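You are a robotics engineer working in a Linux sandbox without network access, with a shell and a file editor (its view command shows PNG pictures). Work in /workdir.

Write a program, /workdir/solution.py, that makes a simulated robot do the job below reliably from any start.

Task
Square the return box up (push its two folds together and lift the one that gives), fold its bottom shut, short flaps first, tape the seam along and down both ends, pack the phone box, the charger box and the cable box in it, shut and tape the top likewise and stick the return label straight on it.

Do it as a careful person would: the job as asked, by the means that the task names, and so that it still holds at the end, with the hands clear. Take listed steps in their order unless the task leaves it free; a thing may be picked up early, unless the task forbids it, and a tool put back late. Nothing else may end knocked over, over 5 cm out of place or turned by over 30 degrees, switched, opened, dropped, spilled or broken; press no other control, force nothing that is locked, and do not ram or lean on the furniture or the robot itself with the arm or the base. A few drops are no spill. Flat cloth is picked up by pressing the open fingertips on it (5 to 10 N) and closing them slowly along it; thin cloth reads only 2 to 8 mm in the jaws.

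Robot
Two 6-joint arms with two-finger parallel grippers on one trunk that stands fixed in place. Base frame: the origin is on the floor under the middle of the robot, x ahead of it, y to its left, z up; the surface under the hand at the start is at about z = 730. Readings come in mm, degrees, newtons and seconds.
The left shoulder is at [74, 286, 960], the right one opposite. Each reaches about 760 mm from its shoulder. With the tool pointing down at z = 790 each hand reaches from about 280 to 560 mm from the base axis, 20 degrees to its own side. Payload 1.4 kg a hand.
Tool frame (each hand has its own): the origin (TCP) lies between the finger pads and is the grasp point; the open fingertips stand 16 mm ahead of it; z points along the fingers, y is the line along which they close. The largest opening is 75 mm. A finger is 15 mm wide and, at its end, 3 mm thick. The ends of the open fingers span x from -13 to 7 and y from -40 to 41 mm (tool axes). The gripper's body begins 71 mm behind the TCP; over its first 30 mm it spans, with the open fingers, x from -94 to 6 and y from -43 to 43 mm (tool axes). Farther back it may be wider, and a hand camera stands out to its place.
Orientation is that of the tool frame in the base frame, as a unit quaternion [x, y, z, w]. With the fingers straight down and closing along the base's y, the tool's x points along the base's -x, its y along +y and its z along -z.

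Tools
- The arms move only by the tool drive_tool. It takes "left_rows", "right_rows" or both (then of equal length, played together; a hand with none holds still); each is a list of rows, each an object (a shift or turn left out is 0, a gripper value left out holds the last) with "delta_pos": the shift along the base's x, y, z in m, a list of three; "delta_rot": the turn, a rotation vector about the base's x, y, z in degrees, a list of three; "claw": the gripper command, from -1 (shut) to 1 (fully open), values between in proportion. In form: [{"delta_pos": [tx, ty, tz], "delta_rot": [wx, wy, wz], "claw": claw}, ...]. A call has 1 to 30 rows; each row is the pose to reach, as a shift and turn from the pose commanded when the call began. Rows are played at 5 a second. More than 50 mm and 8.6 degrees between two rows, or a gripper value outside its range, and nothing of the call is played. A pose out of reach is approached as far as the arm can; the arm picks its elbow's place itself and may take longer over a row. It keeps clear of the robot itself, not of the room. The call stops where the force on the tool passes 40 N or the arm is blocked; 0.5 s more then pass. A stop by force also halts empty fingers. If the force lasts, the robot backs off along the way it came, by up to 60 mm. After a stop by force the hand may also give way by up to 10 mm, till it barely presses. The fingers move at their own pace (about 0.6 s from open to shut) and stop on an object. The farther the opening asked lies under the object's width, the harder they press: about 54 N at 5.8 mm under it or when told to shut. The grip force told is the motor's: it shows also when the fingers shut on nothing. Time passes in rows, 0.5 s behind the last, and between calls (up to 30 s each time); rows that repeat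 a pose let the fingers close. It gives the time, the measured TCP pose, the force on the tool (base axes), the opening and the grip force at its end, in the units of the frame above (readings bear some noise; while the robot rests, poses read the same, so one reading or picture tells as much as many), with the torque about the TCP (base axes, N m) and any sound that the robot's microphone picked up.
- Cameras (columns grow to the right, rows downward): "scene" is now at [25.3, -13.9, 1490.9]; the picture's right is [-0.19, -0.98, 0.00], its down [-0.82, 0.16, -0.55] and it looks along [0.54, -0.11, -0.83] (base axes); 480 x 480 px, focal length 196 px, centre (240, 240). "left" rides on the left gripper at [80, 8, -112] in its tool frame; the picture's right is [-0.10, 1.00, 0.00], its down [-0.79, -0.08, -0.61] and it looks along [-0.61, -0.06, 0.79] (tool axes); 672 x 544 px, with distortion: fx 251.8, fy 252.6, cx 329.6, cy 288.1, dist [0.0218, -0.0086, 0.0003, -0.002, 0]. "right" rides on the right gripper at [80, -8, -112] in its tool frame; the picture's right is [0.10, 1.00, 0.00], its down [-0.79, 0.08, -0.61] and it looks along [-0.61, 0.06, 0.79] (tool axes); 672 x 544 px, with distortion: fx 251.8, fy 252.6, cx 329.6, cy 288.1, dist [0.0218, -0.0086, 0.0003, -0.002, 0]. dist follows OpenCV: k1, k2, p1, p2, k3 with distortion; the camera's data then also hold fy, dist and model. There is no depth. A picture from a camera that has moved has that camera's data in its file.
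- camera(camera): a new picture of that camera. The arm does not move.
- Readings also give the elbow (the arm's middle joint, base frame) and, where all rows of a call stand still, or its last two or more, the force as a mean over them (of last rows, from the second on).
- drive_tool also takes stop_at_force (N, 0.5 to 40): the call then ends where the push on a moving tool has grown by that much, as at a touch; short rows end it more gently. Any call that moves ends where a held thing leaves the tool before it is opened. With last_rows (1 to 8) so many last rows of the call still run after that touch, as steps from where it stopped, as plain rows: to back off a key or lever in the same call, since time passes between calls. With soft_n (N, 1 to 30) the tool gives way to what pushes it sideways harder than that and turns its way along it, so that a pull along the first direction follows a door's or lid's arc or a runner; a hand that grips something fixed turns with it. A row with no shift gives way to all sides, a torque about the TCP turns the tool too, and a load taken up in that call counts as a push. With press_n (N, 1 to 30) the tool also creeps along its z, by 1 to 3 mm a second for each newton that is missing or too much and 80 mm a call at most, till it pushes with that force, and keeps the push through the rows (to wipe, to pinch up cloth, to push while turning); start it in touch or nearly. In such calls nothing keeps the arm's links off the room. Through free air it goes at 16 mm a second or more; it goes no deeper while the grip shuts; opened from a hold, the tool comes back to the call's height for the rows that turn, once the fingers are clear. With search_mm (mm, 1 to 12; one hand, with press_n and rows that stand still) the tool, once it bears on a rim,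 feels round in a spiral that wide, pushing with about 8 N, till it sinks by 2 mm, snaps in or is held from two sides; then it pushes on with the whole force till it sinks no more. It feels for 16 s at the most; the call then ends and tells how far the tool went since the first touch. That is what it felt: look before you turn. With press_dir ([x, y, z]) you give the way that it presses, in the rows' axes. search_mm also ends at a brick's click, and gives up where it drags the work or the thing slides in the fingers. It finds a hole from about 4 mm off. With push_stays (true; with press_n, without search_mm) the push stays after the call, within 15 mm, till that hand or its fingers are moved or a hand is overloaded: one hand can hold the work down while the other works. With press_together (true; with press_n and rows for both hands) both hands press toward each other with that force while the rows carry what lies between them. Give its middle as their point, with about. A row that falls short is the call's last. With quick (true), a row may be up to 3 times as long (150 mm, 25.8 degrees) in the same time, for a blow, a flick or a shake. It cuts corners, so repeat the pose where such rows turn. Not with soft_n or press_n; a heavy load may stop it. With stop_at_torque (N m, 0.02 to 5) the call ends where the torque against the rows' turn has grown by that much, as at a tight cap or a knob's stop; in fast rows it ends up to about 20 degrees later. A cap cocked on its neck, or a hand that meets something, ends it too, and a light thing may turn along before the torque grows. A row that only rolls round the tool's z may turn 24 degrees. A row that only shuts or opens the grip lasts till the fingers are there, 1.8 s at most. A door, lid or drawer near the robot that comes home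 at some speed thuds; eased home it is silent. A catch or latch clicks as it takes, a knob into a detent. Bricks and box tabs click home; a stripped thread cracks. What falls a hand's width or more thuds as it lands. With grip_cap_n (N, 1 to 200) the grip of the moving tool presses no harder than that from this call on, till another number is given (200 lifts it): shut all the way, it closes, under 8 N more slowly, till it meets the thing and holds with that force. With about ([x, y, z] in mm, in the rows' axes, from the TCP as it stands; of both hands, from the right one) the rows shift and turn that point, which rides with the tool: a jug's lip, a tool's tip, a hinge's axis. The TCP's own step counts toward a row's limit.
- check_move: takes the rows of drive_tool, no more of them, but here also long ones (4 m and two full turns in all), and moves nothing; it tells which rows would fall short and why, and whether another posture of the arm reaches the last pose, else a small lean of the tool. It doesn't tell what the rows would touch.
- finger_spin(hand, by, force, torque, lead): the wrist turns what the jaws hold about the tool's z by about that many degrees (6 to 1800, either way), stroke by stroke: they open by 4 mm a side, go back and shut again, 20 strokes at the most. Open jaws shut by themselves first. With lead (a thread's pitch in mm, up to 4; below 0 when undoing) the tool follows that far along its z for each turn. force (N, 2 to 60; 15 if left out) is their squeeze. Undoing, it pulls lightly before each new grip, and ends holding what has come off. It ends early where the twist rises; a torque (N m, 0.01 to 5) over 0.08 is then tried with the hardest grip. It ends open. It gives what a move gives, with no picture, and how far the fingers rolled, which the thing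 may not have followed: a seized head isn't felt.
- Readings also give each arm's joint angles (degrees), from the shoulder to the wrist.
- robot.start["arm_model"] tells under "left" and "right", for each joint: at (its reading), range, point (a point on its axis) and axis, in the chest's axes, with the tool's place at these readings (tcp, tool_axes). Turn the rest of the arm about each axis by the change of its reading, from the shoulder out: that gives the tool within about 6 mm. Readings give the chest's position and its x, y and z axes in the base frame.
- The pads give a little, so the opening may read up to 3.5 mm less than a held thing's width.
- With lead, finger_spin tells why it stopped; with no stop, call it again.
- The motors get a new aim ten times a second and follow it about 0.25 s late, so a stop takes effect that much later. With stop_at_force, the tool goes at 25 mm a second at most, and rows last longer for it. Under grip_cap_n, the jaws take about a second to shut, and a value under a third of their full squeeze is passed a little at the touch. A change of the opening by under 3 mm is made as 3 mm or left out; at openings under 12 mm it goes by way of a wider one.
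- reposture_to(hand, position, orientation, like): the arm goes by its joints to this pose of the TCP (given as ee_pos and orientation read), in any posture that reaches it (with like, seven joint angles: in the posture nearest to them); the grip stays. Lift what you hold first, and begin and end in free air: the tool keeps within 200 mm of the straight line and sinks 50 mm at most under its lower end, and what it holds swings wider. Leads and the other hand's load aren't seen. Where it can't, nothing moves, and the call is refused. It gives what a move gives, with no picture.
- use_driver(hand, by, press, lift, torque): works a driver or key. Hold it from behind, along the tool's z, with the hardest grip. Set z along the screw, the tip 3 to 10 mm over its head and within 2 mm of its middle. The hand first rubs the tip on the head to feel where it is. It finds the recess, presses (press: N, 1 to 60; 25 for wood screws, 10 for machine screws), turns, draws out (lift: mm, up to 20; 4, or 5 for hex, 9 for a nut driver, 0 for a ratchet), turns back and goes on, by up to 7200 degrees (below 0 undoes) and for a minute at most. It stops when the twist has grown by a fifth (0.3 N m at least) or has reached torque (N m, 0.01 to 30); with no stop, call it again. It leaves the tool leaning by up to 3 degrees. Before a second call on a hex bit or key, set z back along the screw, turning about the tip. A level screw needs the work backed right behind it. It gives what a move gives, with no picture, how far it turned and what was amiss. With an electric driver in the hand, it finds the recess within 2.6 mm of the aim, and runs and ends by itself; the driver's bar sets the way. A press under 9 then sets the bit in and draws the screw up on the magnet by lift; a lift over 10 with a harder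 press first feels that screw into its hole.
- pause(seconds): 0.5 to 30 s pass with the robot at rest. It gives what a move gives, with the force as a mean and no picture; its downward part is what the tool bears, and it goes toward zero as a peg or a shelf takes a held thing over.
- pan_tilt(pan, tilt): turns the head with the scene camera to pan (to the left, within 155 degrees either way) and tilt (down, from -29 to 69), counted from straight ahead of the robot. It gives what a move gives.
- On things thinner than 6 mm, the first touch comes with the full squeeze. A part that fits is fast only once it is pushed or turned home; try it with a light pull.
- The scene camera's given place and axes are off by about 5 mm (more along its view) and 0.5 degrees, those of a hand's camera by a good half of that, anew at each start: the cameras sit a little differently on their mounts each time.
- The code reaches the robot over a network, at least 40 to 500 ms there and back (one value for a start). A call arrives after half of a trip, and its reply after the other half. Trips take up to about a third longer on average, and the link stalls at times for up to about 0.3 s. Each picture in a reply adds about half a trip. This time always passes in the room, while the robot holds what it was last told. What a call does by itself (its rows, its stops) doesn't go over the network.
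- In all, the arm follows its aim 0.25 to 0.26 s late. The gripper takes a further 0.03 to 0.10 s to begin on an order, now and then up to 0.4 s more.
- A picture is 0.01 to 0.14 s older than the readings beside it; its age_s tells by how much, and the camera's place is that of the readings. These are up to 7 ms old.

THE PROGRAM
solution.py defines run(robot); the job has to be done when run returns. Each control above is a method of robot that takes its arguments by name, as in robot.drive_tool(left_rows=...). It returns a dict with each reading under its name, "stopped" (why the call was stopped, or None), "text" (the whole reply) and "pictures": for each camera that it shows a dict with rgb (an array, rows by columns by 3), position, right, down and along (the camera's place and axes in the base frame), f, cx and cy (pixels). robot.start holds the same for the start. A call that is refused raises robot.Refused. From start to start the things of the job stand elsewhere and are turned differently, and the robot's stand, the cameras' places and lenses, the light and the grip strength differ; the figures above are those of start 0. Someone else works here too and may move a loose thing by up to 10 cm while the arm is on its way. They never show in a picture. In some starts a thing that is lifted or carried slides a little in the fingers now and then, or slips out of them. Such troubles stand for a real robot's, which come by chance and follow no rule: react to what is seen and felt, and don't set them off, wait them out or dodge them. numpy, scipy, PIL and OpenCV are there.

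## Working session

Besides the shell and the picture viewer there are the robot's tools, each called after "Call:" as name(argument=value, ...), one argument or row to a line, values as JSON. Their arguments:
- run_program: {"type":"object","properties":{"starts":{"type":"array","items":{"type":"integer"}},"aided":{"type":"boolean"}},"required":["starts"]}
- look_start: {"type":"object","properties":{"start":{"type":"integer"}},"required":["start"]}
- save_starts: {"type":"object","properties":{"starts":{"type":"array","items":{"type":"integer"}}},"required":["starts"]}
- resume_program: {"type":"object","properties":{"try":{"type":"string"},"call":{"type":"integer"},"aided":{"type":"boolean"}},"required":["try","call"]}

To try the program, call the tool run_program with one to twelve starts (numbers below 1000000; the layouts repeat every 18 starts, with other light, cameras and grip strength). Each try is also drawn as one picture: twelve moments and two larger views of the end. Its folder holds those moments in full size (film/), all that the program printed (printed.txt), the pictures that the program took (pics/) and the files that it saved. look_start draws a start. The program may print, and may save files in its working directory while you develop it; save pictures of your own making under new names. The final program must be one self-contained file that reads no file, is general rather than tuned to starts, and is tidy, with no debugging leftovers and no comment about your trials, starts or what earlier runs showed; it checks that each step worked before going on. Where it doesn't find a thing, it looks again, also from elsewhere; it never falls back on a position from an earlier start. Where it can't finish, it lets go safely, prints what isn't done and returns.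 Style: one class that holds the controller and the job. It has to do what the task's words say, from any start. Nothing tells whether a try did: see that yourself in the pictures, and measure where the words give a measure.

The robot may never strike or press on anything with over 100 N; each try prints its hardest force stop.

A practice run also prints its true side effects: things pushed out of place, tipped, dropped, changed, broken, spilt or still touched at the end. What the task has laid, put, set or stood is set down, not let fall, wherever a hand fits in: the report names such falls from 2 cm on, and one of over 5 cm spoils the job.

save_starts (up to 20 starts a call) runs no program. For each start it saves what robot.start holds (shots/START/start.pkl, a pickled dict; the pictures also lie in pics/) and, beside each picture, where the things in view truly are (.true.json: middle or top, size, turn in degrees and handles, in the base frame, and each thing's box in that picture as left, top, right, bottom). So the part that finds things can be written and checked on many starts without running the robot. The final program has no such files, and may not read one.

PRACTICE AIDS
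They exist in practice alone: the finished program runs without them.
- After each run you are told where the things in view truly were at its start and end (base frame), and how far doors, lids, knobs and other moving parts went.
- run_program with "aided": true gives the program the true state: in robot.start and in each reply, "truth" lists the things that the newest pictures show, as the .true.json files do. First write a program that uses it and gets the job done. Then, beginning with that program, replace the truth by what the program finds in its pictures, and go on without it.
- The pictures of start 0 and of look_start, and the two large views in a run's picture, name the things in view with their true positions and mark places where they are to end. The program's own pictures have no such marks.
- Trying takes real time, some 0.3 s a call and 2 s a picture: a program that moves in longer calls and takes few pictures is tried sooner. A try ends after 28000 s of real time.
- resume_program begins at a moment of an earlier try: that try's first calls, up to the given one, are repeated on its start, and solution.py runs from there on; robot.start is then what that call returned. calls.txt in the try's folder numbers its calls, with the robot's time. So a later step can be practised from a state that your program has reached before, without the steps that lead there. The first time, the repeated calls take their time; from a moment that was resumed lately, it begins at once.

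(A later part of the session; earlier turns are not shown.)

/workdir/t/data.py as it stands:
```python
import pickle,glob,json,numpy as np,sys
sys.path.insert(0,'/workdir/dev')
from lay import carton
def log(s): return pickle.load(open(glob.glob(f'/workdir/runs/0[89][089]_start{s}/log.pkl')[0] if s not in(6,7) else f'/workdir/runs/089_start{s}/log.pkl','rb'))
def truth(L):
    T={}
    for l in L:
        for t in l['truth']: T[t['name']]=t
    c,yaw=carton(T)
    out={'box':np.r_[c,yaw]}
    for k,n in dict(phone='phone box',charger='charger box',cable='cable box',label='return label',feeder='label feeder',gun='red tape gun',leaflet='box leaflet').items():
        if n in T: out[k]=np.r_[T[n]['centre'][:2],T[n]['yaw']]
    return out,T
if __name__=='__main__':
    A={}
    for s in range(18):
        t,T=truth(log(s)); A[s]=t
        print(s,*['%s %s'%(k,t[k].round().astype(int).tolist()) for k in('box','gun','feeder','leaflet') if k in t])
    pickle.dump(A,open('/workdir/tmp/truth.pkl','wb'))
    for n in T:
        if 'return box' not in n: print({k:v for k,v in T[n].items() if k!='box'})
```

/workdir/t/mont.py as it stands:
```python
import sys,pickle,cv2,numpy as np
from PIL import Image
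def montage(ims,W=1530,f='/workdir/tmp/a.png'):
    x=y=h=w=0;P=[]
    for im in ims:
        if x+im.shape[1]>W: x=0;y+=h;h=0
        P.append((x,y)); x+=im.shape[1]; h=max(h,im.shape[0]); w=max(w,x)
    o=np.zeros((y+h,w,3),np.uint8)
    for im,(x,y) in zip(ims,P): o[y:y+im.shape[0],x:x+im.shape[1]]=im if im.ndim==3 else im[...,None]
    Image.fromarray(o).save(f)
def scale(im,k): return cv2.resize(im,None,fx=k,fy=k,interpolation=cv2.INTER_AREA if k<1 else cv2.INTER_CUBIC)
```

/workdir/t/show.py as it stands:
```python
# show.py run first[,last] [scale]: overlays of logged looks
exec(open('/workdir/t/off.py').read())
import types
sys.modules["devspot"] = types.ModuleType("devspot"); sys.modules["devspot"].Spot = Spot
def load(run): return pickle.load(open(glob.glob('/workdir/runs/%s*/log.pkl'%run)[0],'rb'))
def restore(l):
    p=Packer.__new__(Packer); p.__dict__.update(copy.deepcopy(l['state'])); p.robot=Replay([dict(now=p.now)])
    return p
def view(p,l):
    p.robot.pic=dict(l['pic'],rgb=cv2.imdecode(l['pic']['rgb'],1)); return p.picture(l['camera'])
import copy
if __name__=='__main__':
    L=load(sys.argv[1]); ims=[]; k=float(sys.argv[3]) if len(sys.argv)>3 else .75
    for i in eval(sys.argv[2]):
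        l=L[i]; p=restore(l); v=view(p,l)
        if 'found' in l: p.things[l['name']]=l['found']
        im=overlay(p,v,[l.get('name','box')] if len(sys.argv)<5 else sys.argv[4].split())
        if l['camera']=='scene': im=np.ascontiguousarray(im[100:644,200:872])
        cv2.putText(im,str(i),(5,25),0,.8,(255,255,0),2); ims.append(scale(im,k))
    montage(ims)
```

View /workdir/tmp/a.png

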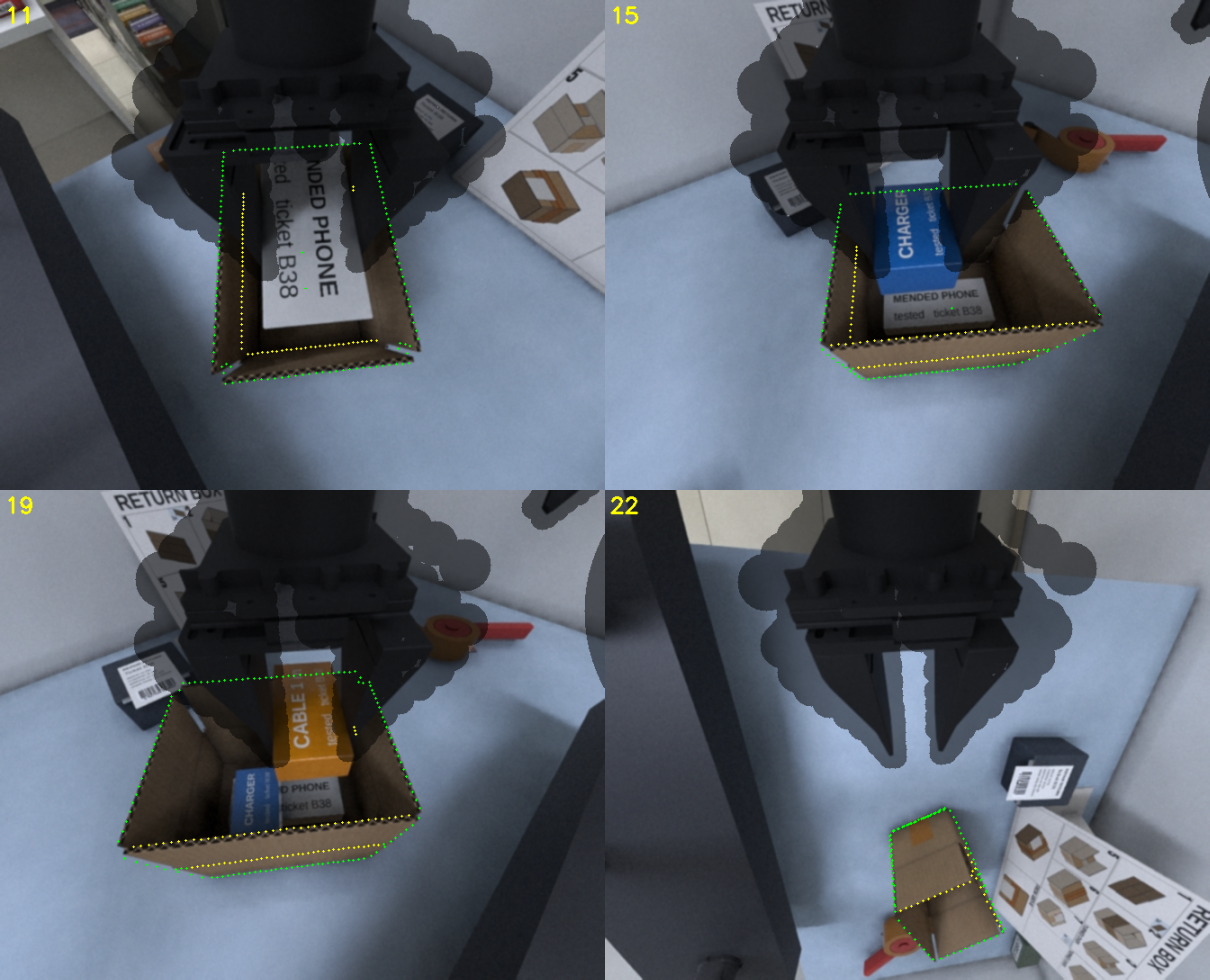

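Call:
resume_program(
  try="104_start7",
  call=372,
  aided=true,
)

```text
start 7: the program ran to its end; ended at 1163 s after 162 calls; force stops 0; side effects: none; picture: runs/105_start7/film.png
truly, at the start (base frame, mm): return box middle [505.0, -211.0, 732.0], turned -106.0 degrees; phone box middle [645.0, 193.0, 745.0], turned 156.0 degrees; return box inside top [467.0, -199.0, 803.0], turned -106.0 degrees; charger box middle [359.0, 53.0, 747.0], turned -37.0 degrees; cable box middle [525.0, 16.0, 743.0], turned -146.0 degrees; return label middle [647.0, 22.0, 805.0], turned -92.0 degrees; return box front bottom flap middle [427.0, -188.0, 732.0], turned to 0.0 degrees (shut 90.0, open 0.0); return box left bottom flap middle [438.0, -165.0, 738.0], turned to 0.0 degrees (shut 90.0, open 0.0); return box back bottom flap middle [388.0, -322.0, 741.0], turned to 0.0 degrees (shut 90.0, open 0.0); return box left wall middle [512.0, -187.0, 738.0], turned to 2.0 degrees (shut 90.0, open 0.0); return box back wall middle [466.0, -345.0, 741.0], turned to 178.0 degrees (shut 90.0, open 0.0); return box left top flap middle [587.0, -209.0, 738.0], turned to 0.0 degrees (shut 90.0, open 0.0); return box front top flap middle [583.0, -234.0, 732.0], turned to 0.0 degrees (shut 90.0, open 0.0); return box back top flap middle [544.0, -368.0, 741.0], turned to 0.0 degrees (shut 90.0, open 0.0); label feeder middle [673.0, 21.0, 767.0], turned -92.0 degrees
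truly, at the end (base frame, mm): return box middle [486.0, -103.0, 777.0], turned -49.0 degrees; return label middle [450.0, -137.0, 825.0], turned -140.0 degrees; red tape gun middle [385.0, -548.0, 759.0], turned 47.0 degrees; return box right top flap middle [472.0, -197.0, 819.0], turned to 89.7 degrees (shut 90.0, open 0.0); return box back top flap middle [405.0, -175.0, 823.0], turned to 89.9 degrees (shut 90.0, open 0.0); return box back wall middle [378.0, -198.0, 777.0], turned to 90.3 degrees (shut 90.0, open 0.0); return box right wall middle [496.0, -224.0, 777.0], turned to 89.7 degrees (shut 90.0, open 0.0); return box left wall middle [368.0, -78.0, 777.0], turned to 89.7 degrees (shut 90.0, open 0.0); return box left top flap middle [392.0, -105.0, 819.0], turned to 89.7 degrees (shut 90.0, open 0.0); return box front top flap middle [459.0, -127.0, 823.0], turned to 89.9 degrees (shut 90.0, open 0.0); label feeder middle [673.0, 21.0, 767.0], turned -92.0 degrees
truly, parts that move: return box front bottom flap turns from 90 (shut) to 0 (open) degrees: 0 at the start, 0 to 90.2 on the way, 90 at the end; return box left bottom flap turns from 90 (shut) to 0 (open) degrees: 0 at the start, 0 to 89.9 on the way, 89.7 at the end; return box back bottom flap turns from 90 (shut) to 0 (open) degrees: 0 at the start, 0 to 90.1 on the way, 90 at the end; return box left wall turns from 90 (shut) to 0 (open) degrees: 2 at the start, 2 to 89.8 on the way, 89.7 at the end; return box back wall turns from 90 (shut) to 0 (open) degrees: 178 at the start, 90.2 to 178 on the way, 90.3 at the end; return box left top flap turns from 90 (shut) to 0 (open) degrees: 0 at the start, -1.5 to 103.3 on the way, 89.7 at the end; return box front top flap turns from 90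 (shut) to 0 (open) degrees: 0 at the start, -18.9 to 89.9 on the way, 89.9 at the end; return box back top flap turns from 90 (shut) to 0 (open) degrees: 0 at the start, -10.5 to 90.2 on the way, 89.9 at the end
. 0.] l[3 -1 1] w32.1 r[-7 -5 -6] w21.9 snap rip rip rip
   roll (-40, 13, -10, 1, 6) [ 0.  5. -6.] l[3 -1 1] w32.1 r[-7 -4 0] w21.9 snap rip rip rip rip
   roll (0, 13, -5, 1, 7) [ 0.  4. -6.] l[3 -1 1] w32.1 r[-6 -2 0] w21.9 snap rip rip rip rip rip
   roll (45, 13, 15, 0, 6) [ 0.  3. -6.] l[2 1 8] w0.0 r[4 -2 -1] w21.9 snap rip rip rip rip rip rip
   roll (82, 13, 35, 0, 5) [ 0.  2. -6.] l[2 1 9] w0.0 r[1 -1 -1] w21.9 snap rip rip rip rip rip rip rip
   roll (100, 13, 37, 0, 3) [ 0.  1. -7.] l[2 1 8] w0.0 r[-4 -3 -7] w21.9 snap rip rip rip rip rip rip rip
   roll (112, 4, 38, 0, 1.5) [ 0.  2. -7.] l[2 1 8] w0.0 r[-3 -6 -6] w21.9 snap rip rip rip rip rip rip rip
   roll (113, -12, 42, -1, 1.5) [ 0.  4. -7.] l[2 1 8] w0.0 r[2 -4 -3] w21.9 snap rip rip rip rip rip rip rip
   roll (111, -20, 46, -4, 1.5) [ 0.  4. -7.] l[2 1 8] w0.0 r[1 -2 -1] w21.9 snap rip rip rip rip rip rip rip
   roll (111, -30, 50, -6, 1.5) [ 0.  3. -7.] l[2 1 8] w0.0 r[1 0 -1] w21.9 snap rip rip rip rip rip rip rip rip
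   roll (111, -46, 50, -6.5, 1.5) [ 0.  1. -7.] l[2 1 8] w0.0 r[1 0 0] w21.9 snap rip rip rip rip rip rip rip rip rip snap rip
   roll (110, -46, 44, -6.5, 1.2) [ 0.  0. -7.] l[2 1 8] w0.0 r[0 1 1] w21.9 snap rip
   roll (130, -44, 32) [ 0. -0. -7.] l[2 0 8] w0.0 r[-2 7 6] w21.9 snap rip snap
   roll (122, 50, 15) [ 0. -4. -7.] l[1 0 8] w0.0 r[1 6 4] w21.9 snap rip snap
look#13 box  431 -146 -49 90 85 90 88 88 | err -1 3 -1 0 -5 1 -2 -2 | exp 3 -6 2 | 0.93 238
   tape 3 [0.5 0.4 0.4 0.4 0.4 0.4 0.5 0.5 0.5 0.5 0.5 0.5 0.7] l[0 0 -2] w0.0 r[3 -3 -3] w59.7 snap rip snap
   tape 1 [0.6 0.5 0.5 0.6] l[0 0 -2] w0.0 r[3 -3 -3] w59.7 snap rip snap
   tape 1 [0.4 0.3 0.3 0.3] l[0 0 -2] w0.0 r[3 -3 -3] w59.7 snap rip snap
MARK sealed 493 t1068
look#19 box  432 -148 -49 90 90 90 90 90 | err 1 1 -1 0 0 0 0 0 | exp -1 2 0 | 0.96 266
look#22 label  644 26 -92 | err -1 0 -1 | exp 1 -1 0 | 1.00 84
look#25 label  644 23 -91 | err -1 -2 1 | exp 0 2 -2 | 1.00 95
   before l[2 -4 -1] w21.9 r[1 2 -2] w59.7 snap rip snap
   in l[0 -2 3] w21.9 r[1 2 -2] w59.7 snap rip snap
MARK peeled 509 t1099
look#28 box  432 -147 -49 90 90 90 90 90 | err 1 2 -1 0 0 0 0 0 | exp 0 -1 0 | 0.93 166
   over l[-2 3 -1] w0.3 r[1 1 -2] w59.7 snap rip snap
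   laid l[1 0 4] w0.3 r[1 1 -2] w59.7 snap rip snap
look#30 box  432 -148 -49 90 90 90 90 90 | err 0 1 -1 0 0 0 0 0 | exp 1 1 0 | 0.96 265
ERR 534 KeyError('sticker') [('script', 1728), ('stick_label', 1545), ('look', 1688), ('truth', 1653)]
end 534 t1161 cpu 7
```

View /workdir/runs/105_start7/film.png

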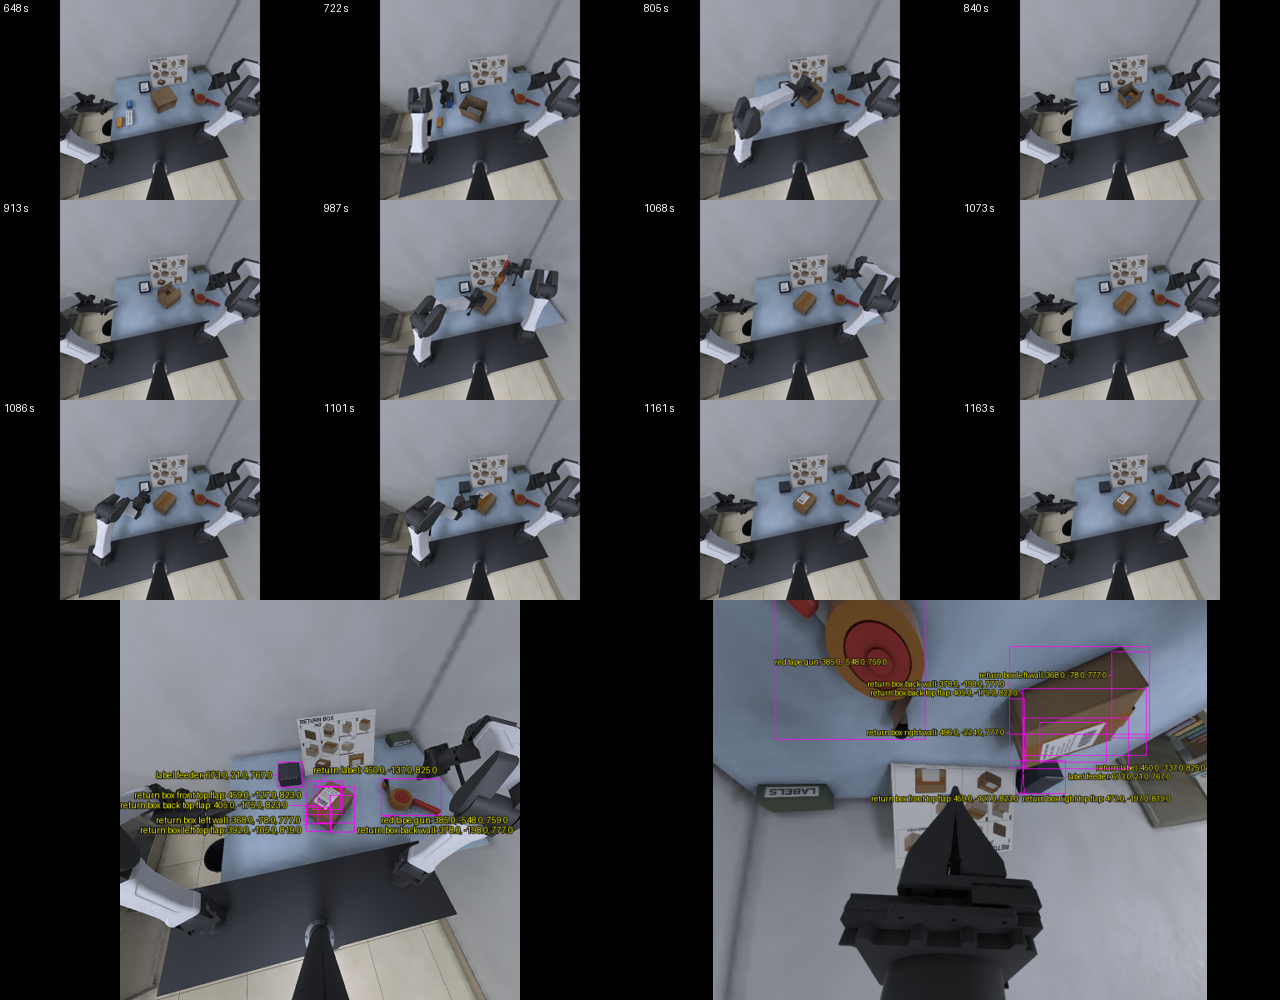

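```bash
cd /workdir && grep -v "roll (" runs/105_start7/printed.txt | head -30 | cut -c1-170; python3 t/show.py 105 '30,31,32,17' 0.9
```

```text
   short l[-1 -1 1] w2.4 r[5 2 5] w0.0 snap
look#0 box  484 -209 -65 90 -2 51 1 0 | err 0 2 0 -1 0 1 2 0 | exp -3 1 1 | 0.89 302
   short l[-2 0 0] w0.0 r[1 0 3] w2.4 snap
   held l[1 0 -2] w0.0 r[2 -3 -4] w75.0 snap
   long l[-1 1 2] w2.7 r[2 -3 -6] w75.0 snap
look#3 box  485 -205 -64 90 84 84 40 0 | err 0 1 0 0 -2 -2 0 0 | exp -5 -7 0 | 0.92 277
   long l[2 -2 2] w2.4 r[2 -1 0] w75.0 snap
look#6 box  432 -148 -49 90 83 83 41 42 | err 0 1 -1 0 -2 -2 1 2 | exp -12 -4 0 | 0.92 262
MARK creased 432 t950
look#9 gun  394 -546 49 | err 0 4 0 | exp -4 3 -2 | 0.81 136
   hold l[2 -1 1] w32.1 r[3 1 6] w21.9 snap
   ready l[2 -1 1] w32.1 r[3 1 6] w21.9 snap
inhand#10 gun  [ 0.9  0.2  1.1 -0.1 -0.1  0. ] true-mine uwz 2 -3 6 | 0.68 78
look#11 box  433 -152 -47 90 86 90 85 92 | err 2 -3 1 0 -3 1 -5 2 | exp -2 4 -2 | 0.61 203
look#13 box  431 -146 -49 90 85 90 88 88 | err -1 3 -1 0 -5 1 -2 -2 | exp 3 -6 2 | 0.93 238
   tape 3 [0.5 0.4 0.4 0.4 0.4 0.4 0.5 0.5 0.5 0.5 0.5 0.5 0.7] l[0 0 -2] w0.0 r[3 -3 -3] w59.7 snap rip snap
   tape 1 [0.6 0.5 0.5 0.6] l[0 0 -2] w0.0 r[3 -3 -3] w59.7 snap rip snap
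   tape 1 [0.4 0.3 0.3 0.3] l[0 0 -2] w0.0 r[3 -3 -3] w59.7 snap rip snap
MARK sealed 493 t1068
look#19 box  432 -148 -49 90 90 90 90 90 | err 1 1 -1 0 0 0 0 0 | exp -1 2 0 | 0.96 266
look#22 label  644 26 -92 | err -1 0 -1 | exp 1 -1 0 | 1.00 84
look#25 label  644 23 -91 | err -1 -2 1 | exp 0 2 -2 | 1.00 95
   before l[2 -4 -1] w21.9 r[1 2 -2] w59.7 snap rip snap
   in l[0 -2 3] w21.9 r[1 2 -2] w59.7 snap rip snap
MARK peeled 509 t1099
look#28 box  432 -147 -49 90 90 90 90 90 | err 1 2 -1 0 0 0 0 0 | exp 0 -1 0 | 0.93 166
   over l[-2 3 -1] w0.3 r[1 1 -2] w59.7 snap rip snap
   laid l[1 0 4] w0.3 r[1 1 -2] w59.7 snap rip snap
look#30 box  432 -148 -49 90 90 90 90 90 | err 0 1 -1 0 0 0 0 0 | exp 1 1 0 | 0.96 265
ERR 534 KeyError('sticker') [('script', 1728), ('stick_label', 1545), ('look', 1688), ('truth', 1653)]
```

View /workdir/tmp/a.png

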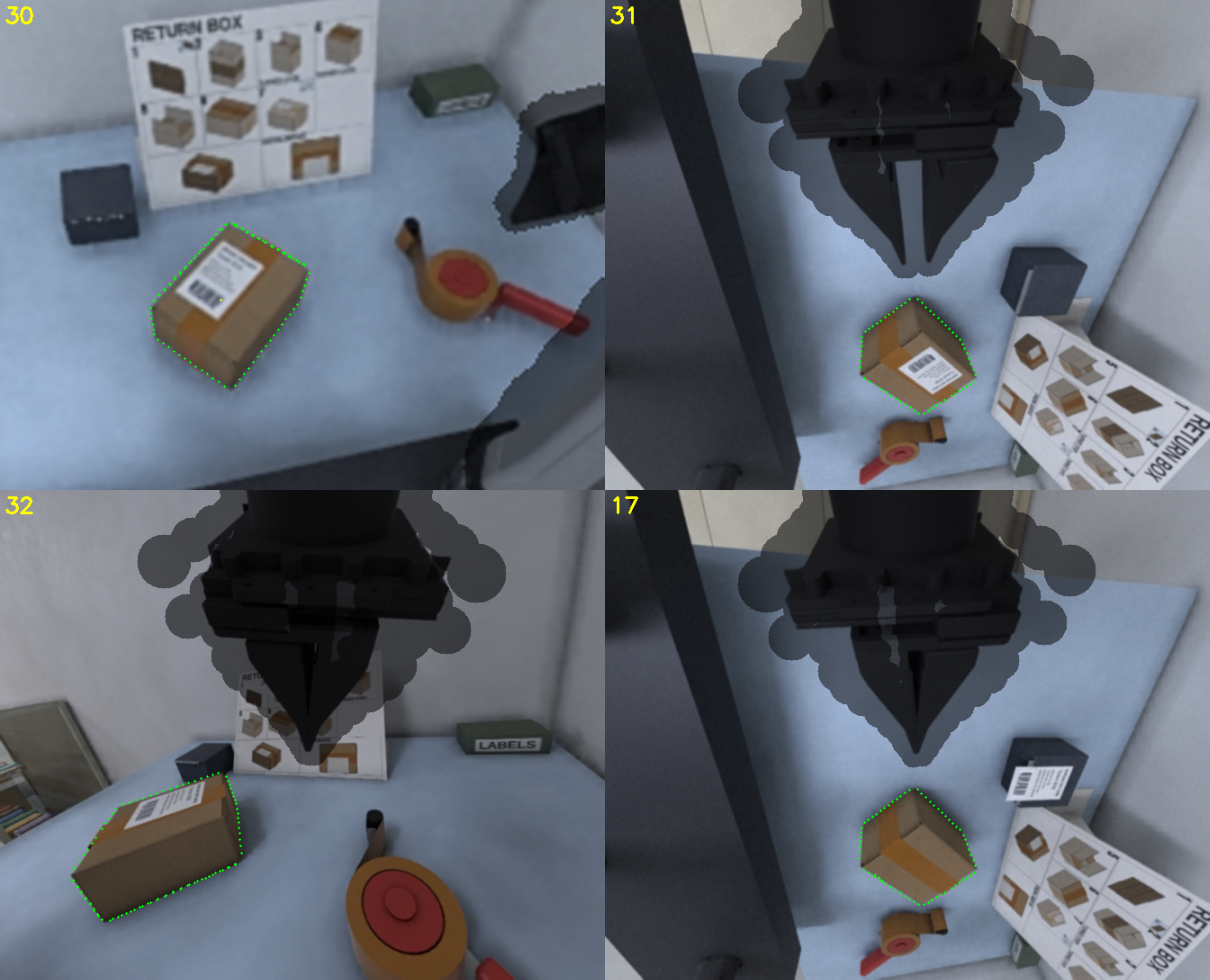

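```bash
cd /workdir && cat t/off.py t/plan.py | head -60; grep -n "measure(" src/*.py t/*.py | cut -c1-170
```

```text
import glob,time,pickle,sys
from data import log,truth
from mont import *
exec(''.join(open(f).read() for f in sorted(glob.glob('/workdir/src/[a-z]_*.py')) if 't_kin' not in f))
np.set_printoptions(suppress=True,linewidth=200,precision=2)
TRUE=pickle.load(open('/workdir/tmp/truth.pkl','rb'))
class Replay:
    def __init__(s,L): s.start=L[0]['now']
    def camera(s,camera): return dict(pictures={camera:s.pic})
def views_of(p,L,idx):
    out=[]
    for i in idx:
        p.now=L[i]['now']; p.robot.pic=L[i]['pic']; out.append(p.picture(L[i]['camera']))
    return out
def overlay(p,view,names):
    im=view.rgb.clip(0,255).astype(np.uint8); im[np.isnan(view.tones[...,0])]//=2
    k=3 if view.camera=='scene' else 1
    im=scale(im,k) if k>1 else im
    for n in names:
        m=p.marks(n,view,3 if k>1 else 6)
        for u,o in zip(project(view,p.eye(view),m.points),m.outer): cv2.circle(im,tuple(((u+.5)*k).astype(int).tolist()),1,(0,255,0) if o else (255,255,0),-1)
    return im[300:1050,300:1300] if k>1 else np.ascontiguousarray(im[::-1,::-1])
def put(p,t):
    for n in ('phone','charger','cable','label','gun','leaflet'):
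        if n in t: p.things[n]=t[n].astype(float).copy()
    p.things['box']=np.r_[t['box'],2,0,0,0,0.]
exec(open('off.py').read())
TRUE[10]['gun']=np.array([556,-660,-3.])
class P(Packer):
    def travel(s,*a,**k): pass
    def go(s,*a,**k): pass
    def park(s,*a): pass
    def look(s,*a): return 0
    def miss(s,h): return TCP
    def grip(s,h,o,force=0): return GRIPS[s.cur][0]
    def shift(s,*a,**k): pass
    def take(s,name,choose):
        s.cur=name; h,g=Packer.take(s,name,choose);  return h,g
    def lower(s,h,st,*a):  Packer.lower(s,h,st,*a)
    def plan_slide(s,n,g,t,turn):
        touches,way=Packer.plan_slide(s,n,g,t,turn); print('slide',n,len(way),way[-1].round().astype(int),'room %.0f'%s.room_round(n,[np.r_[w,s.things[n][3:]] for w in way[1:]]),*['%s%.0f'%(h[0],np.degrees(np.arccos(-t.axes[2,2]))) for h,t in touches.items()],end=' '); return touches,way
for s in eval(sys.argv[1]):
    L=log(s); p=P(Replay(L)); p.aim={h:Spot(TCP,np.eye(3)) for h in HANDS}; v,=views_of(p,L,[0]); p.map_table(v); put(p,TRUE[s]); t=time.time(); print(s,end=' ')
    try:
        p.clear_table(); p.slide('box',SQUARING,11,(15,6))
        if len(sys.argv)>2: home=p.things['gun'].copy(); p.move_gun(GUN_STAND.copy(),(20,8)); p.move_gun(home,(25,12))
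    except RuntimeError as e: print('ERR',e,end='')
    print(' t%.0f'%(time.time()-t))
src/d_see.py:270:            if not any(self.discover(name, view) and self.measure(name, views, 20, 12) for view in views):
src/d_see.py:274:    def measure(self, name, views, reach, swing):
src/d_see.py:293:            if self.measure(name, views, reach, swing):
src/g_job.py:38:            if self.measure(name, [view], 10, 8):
```

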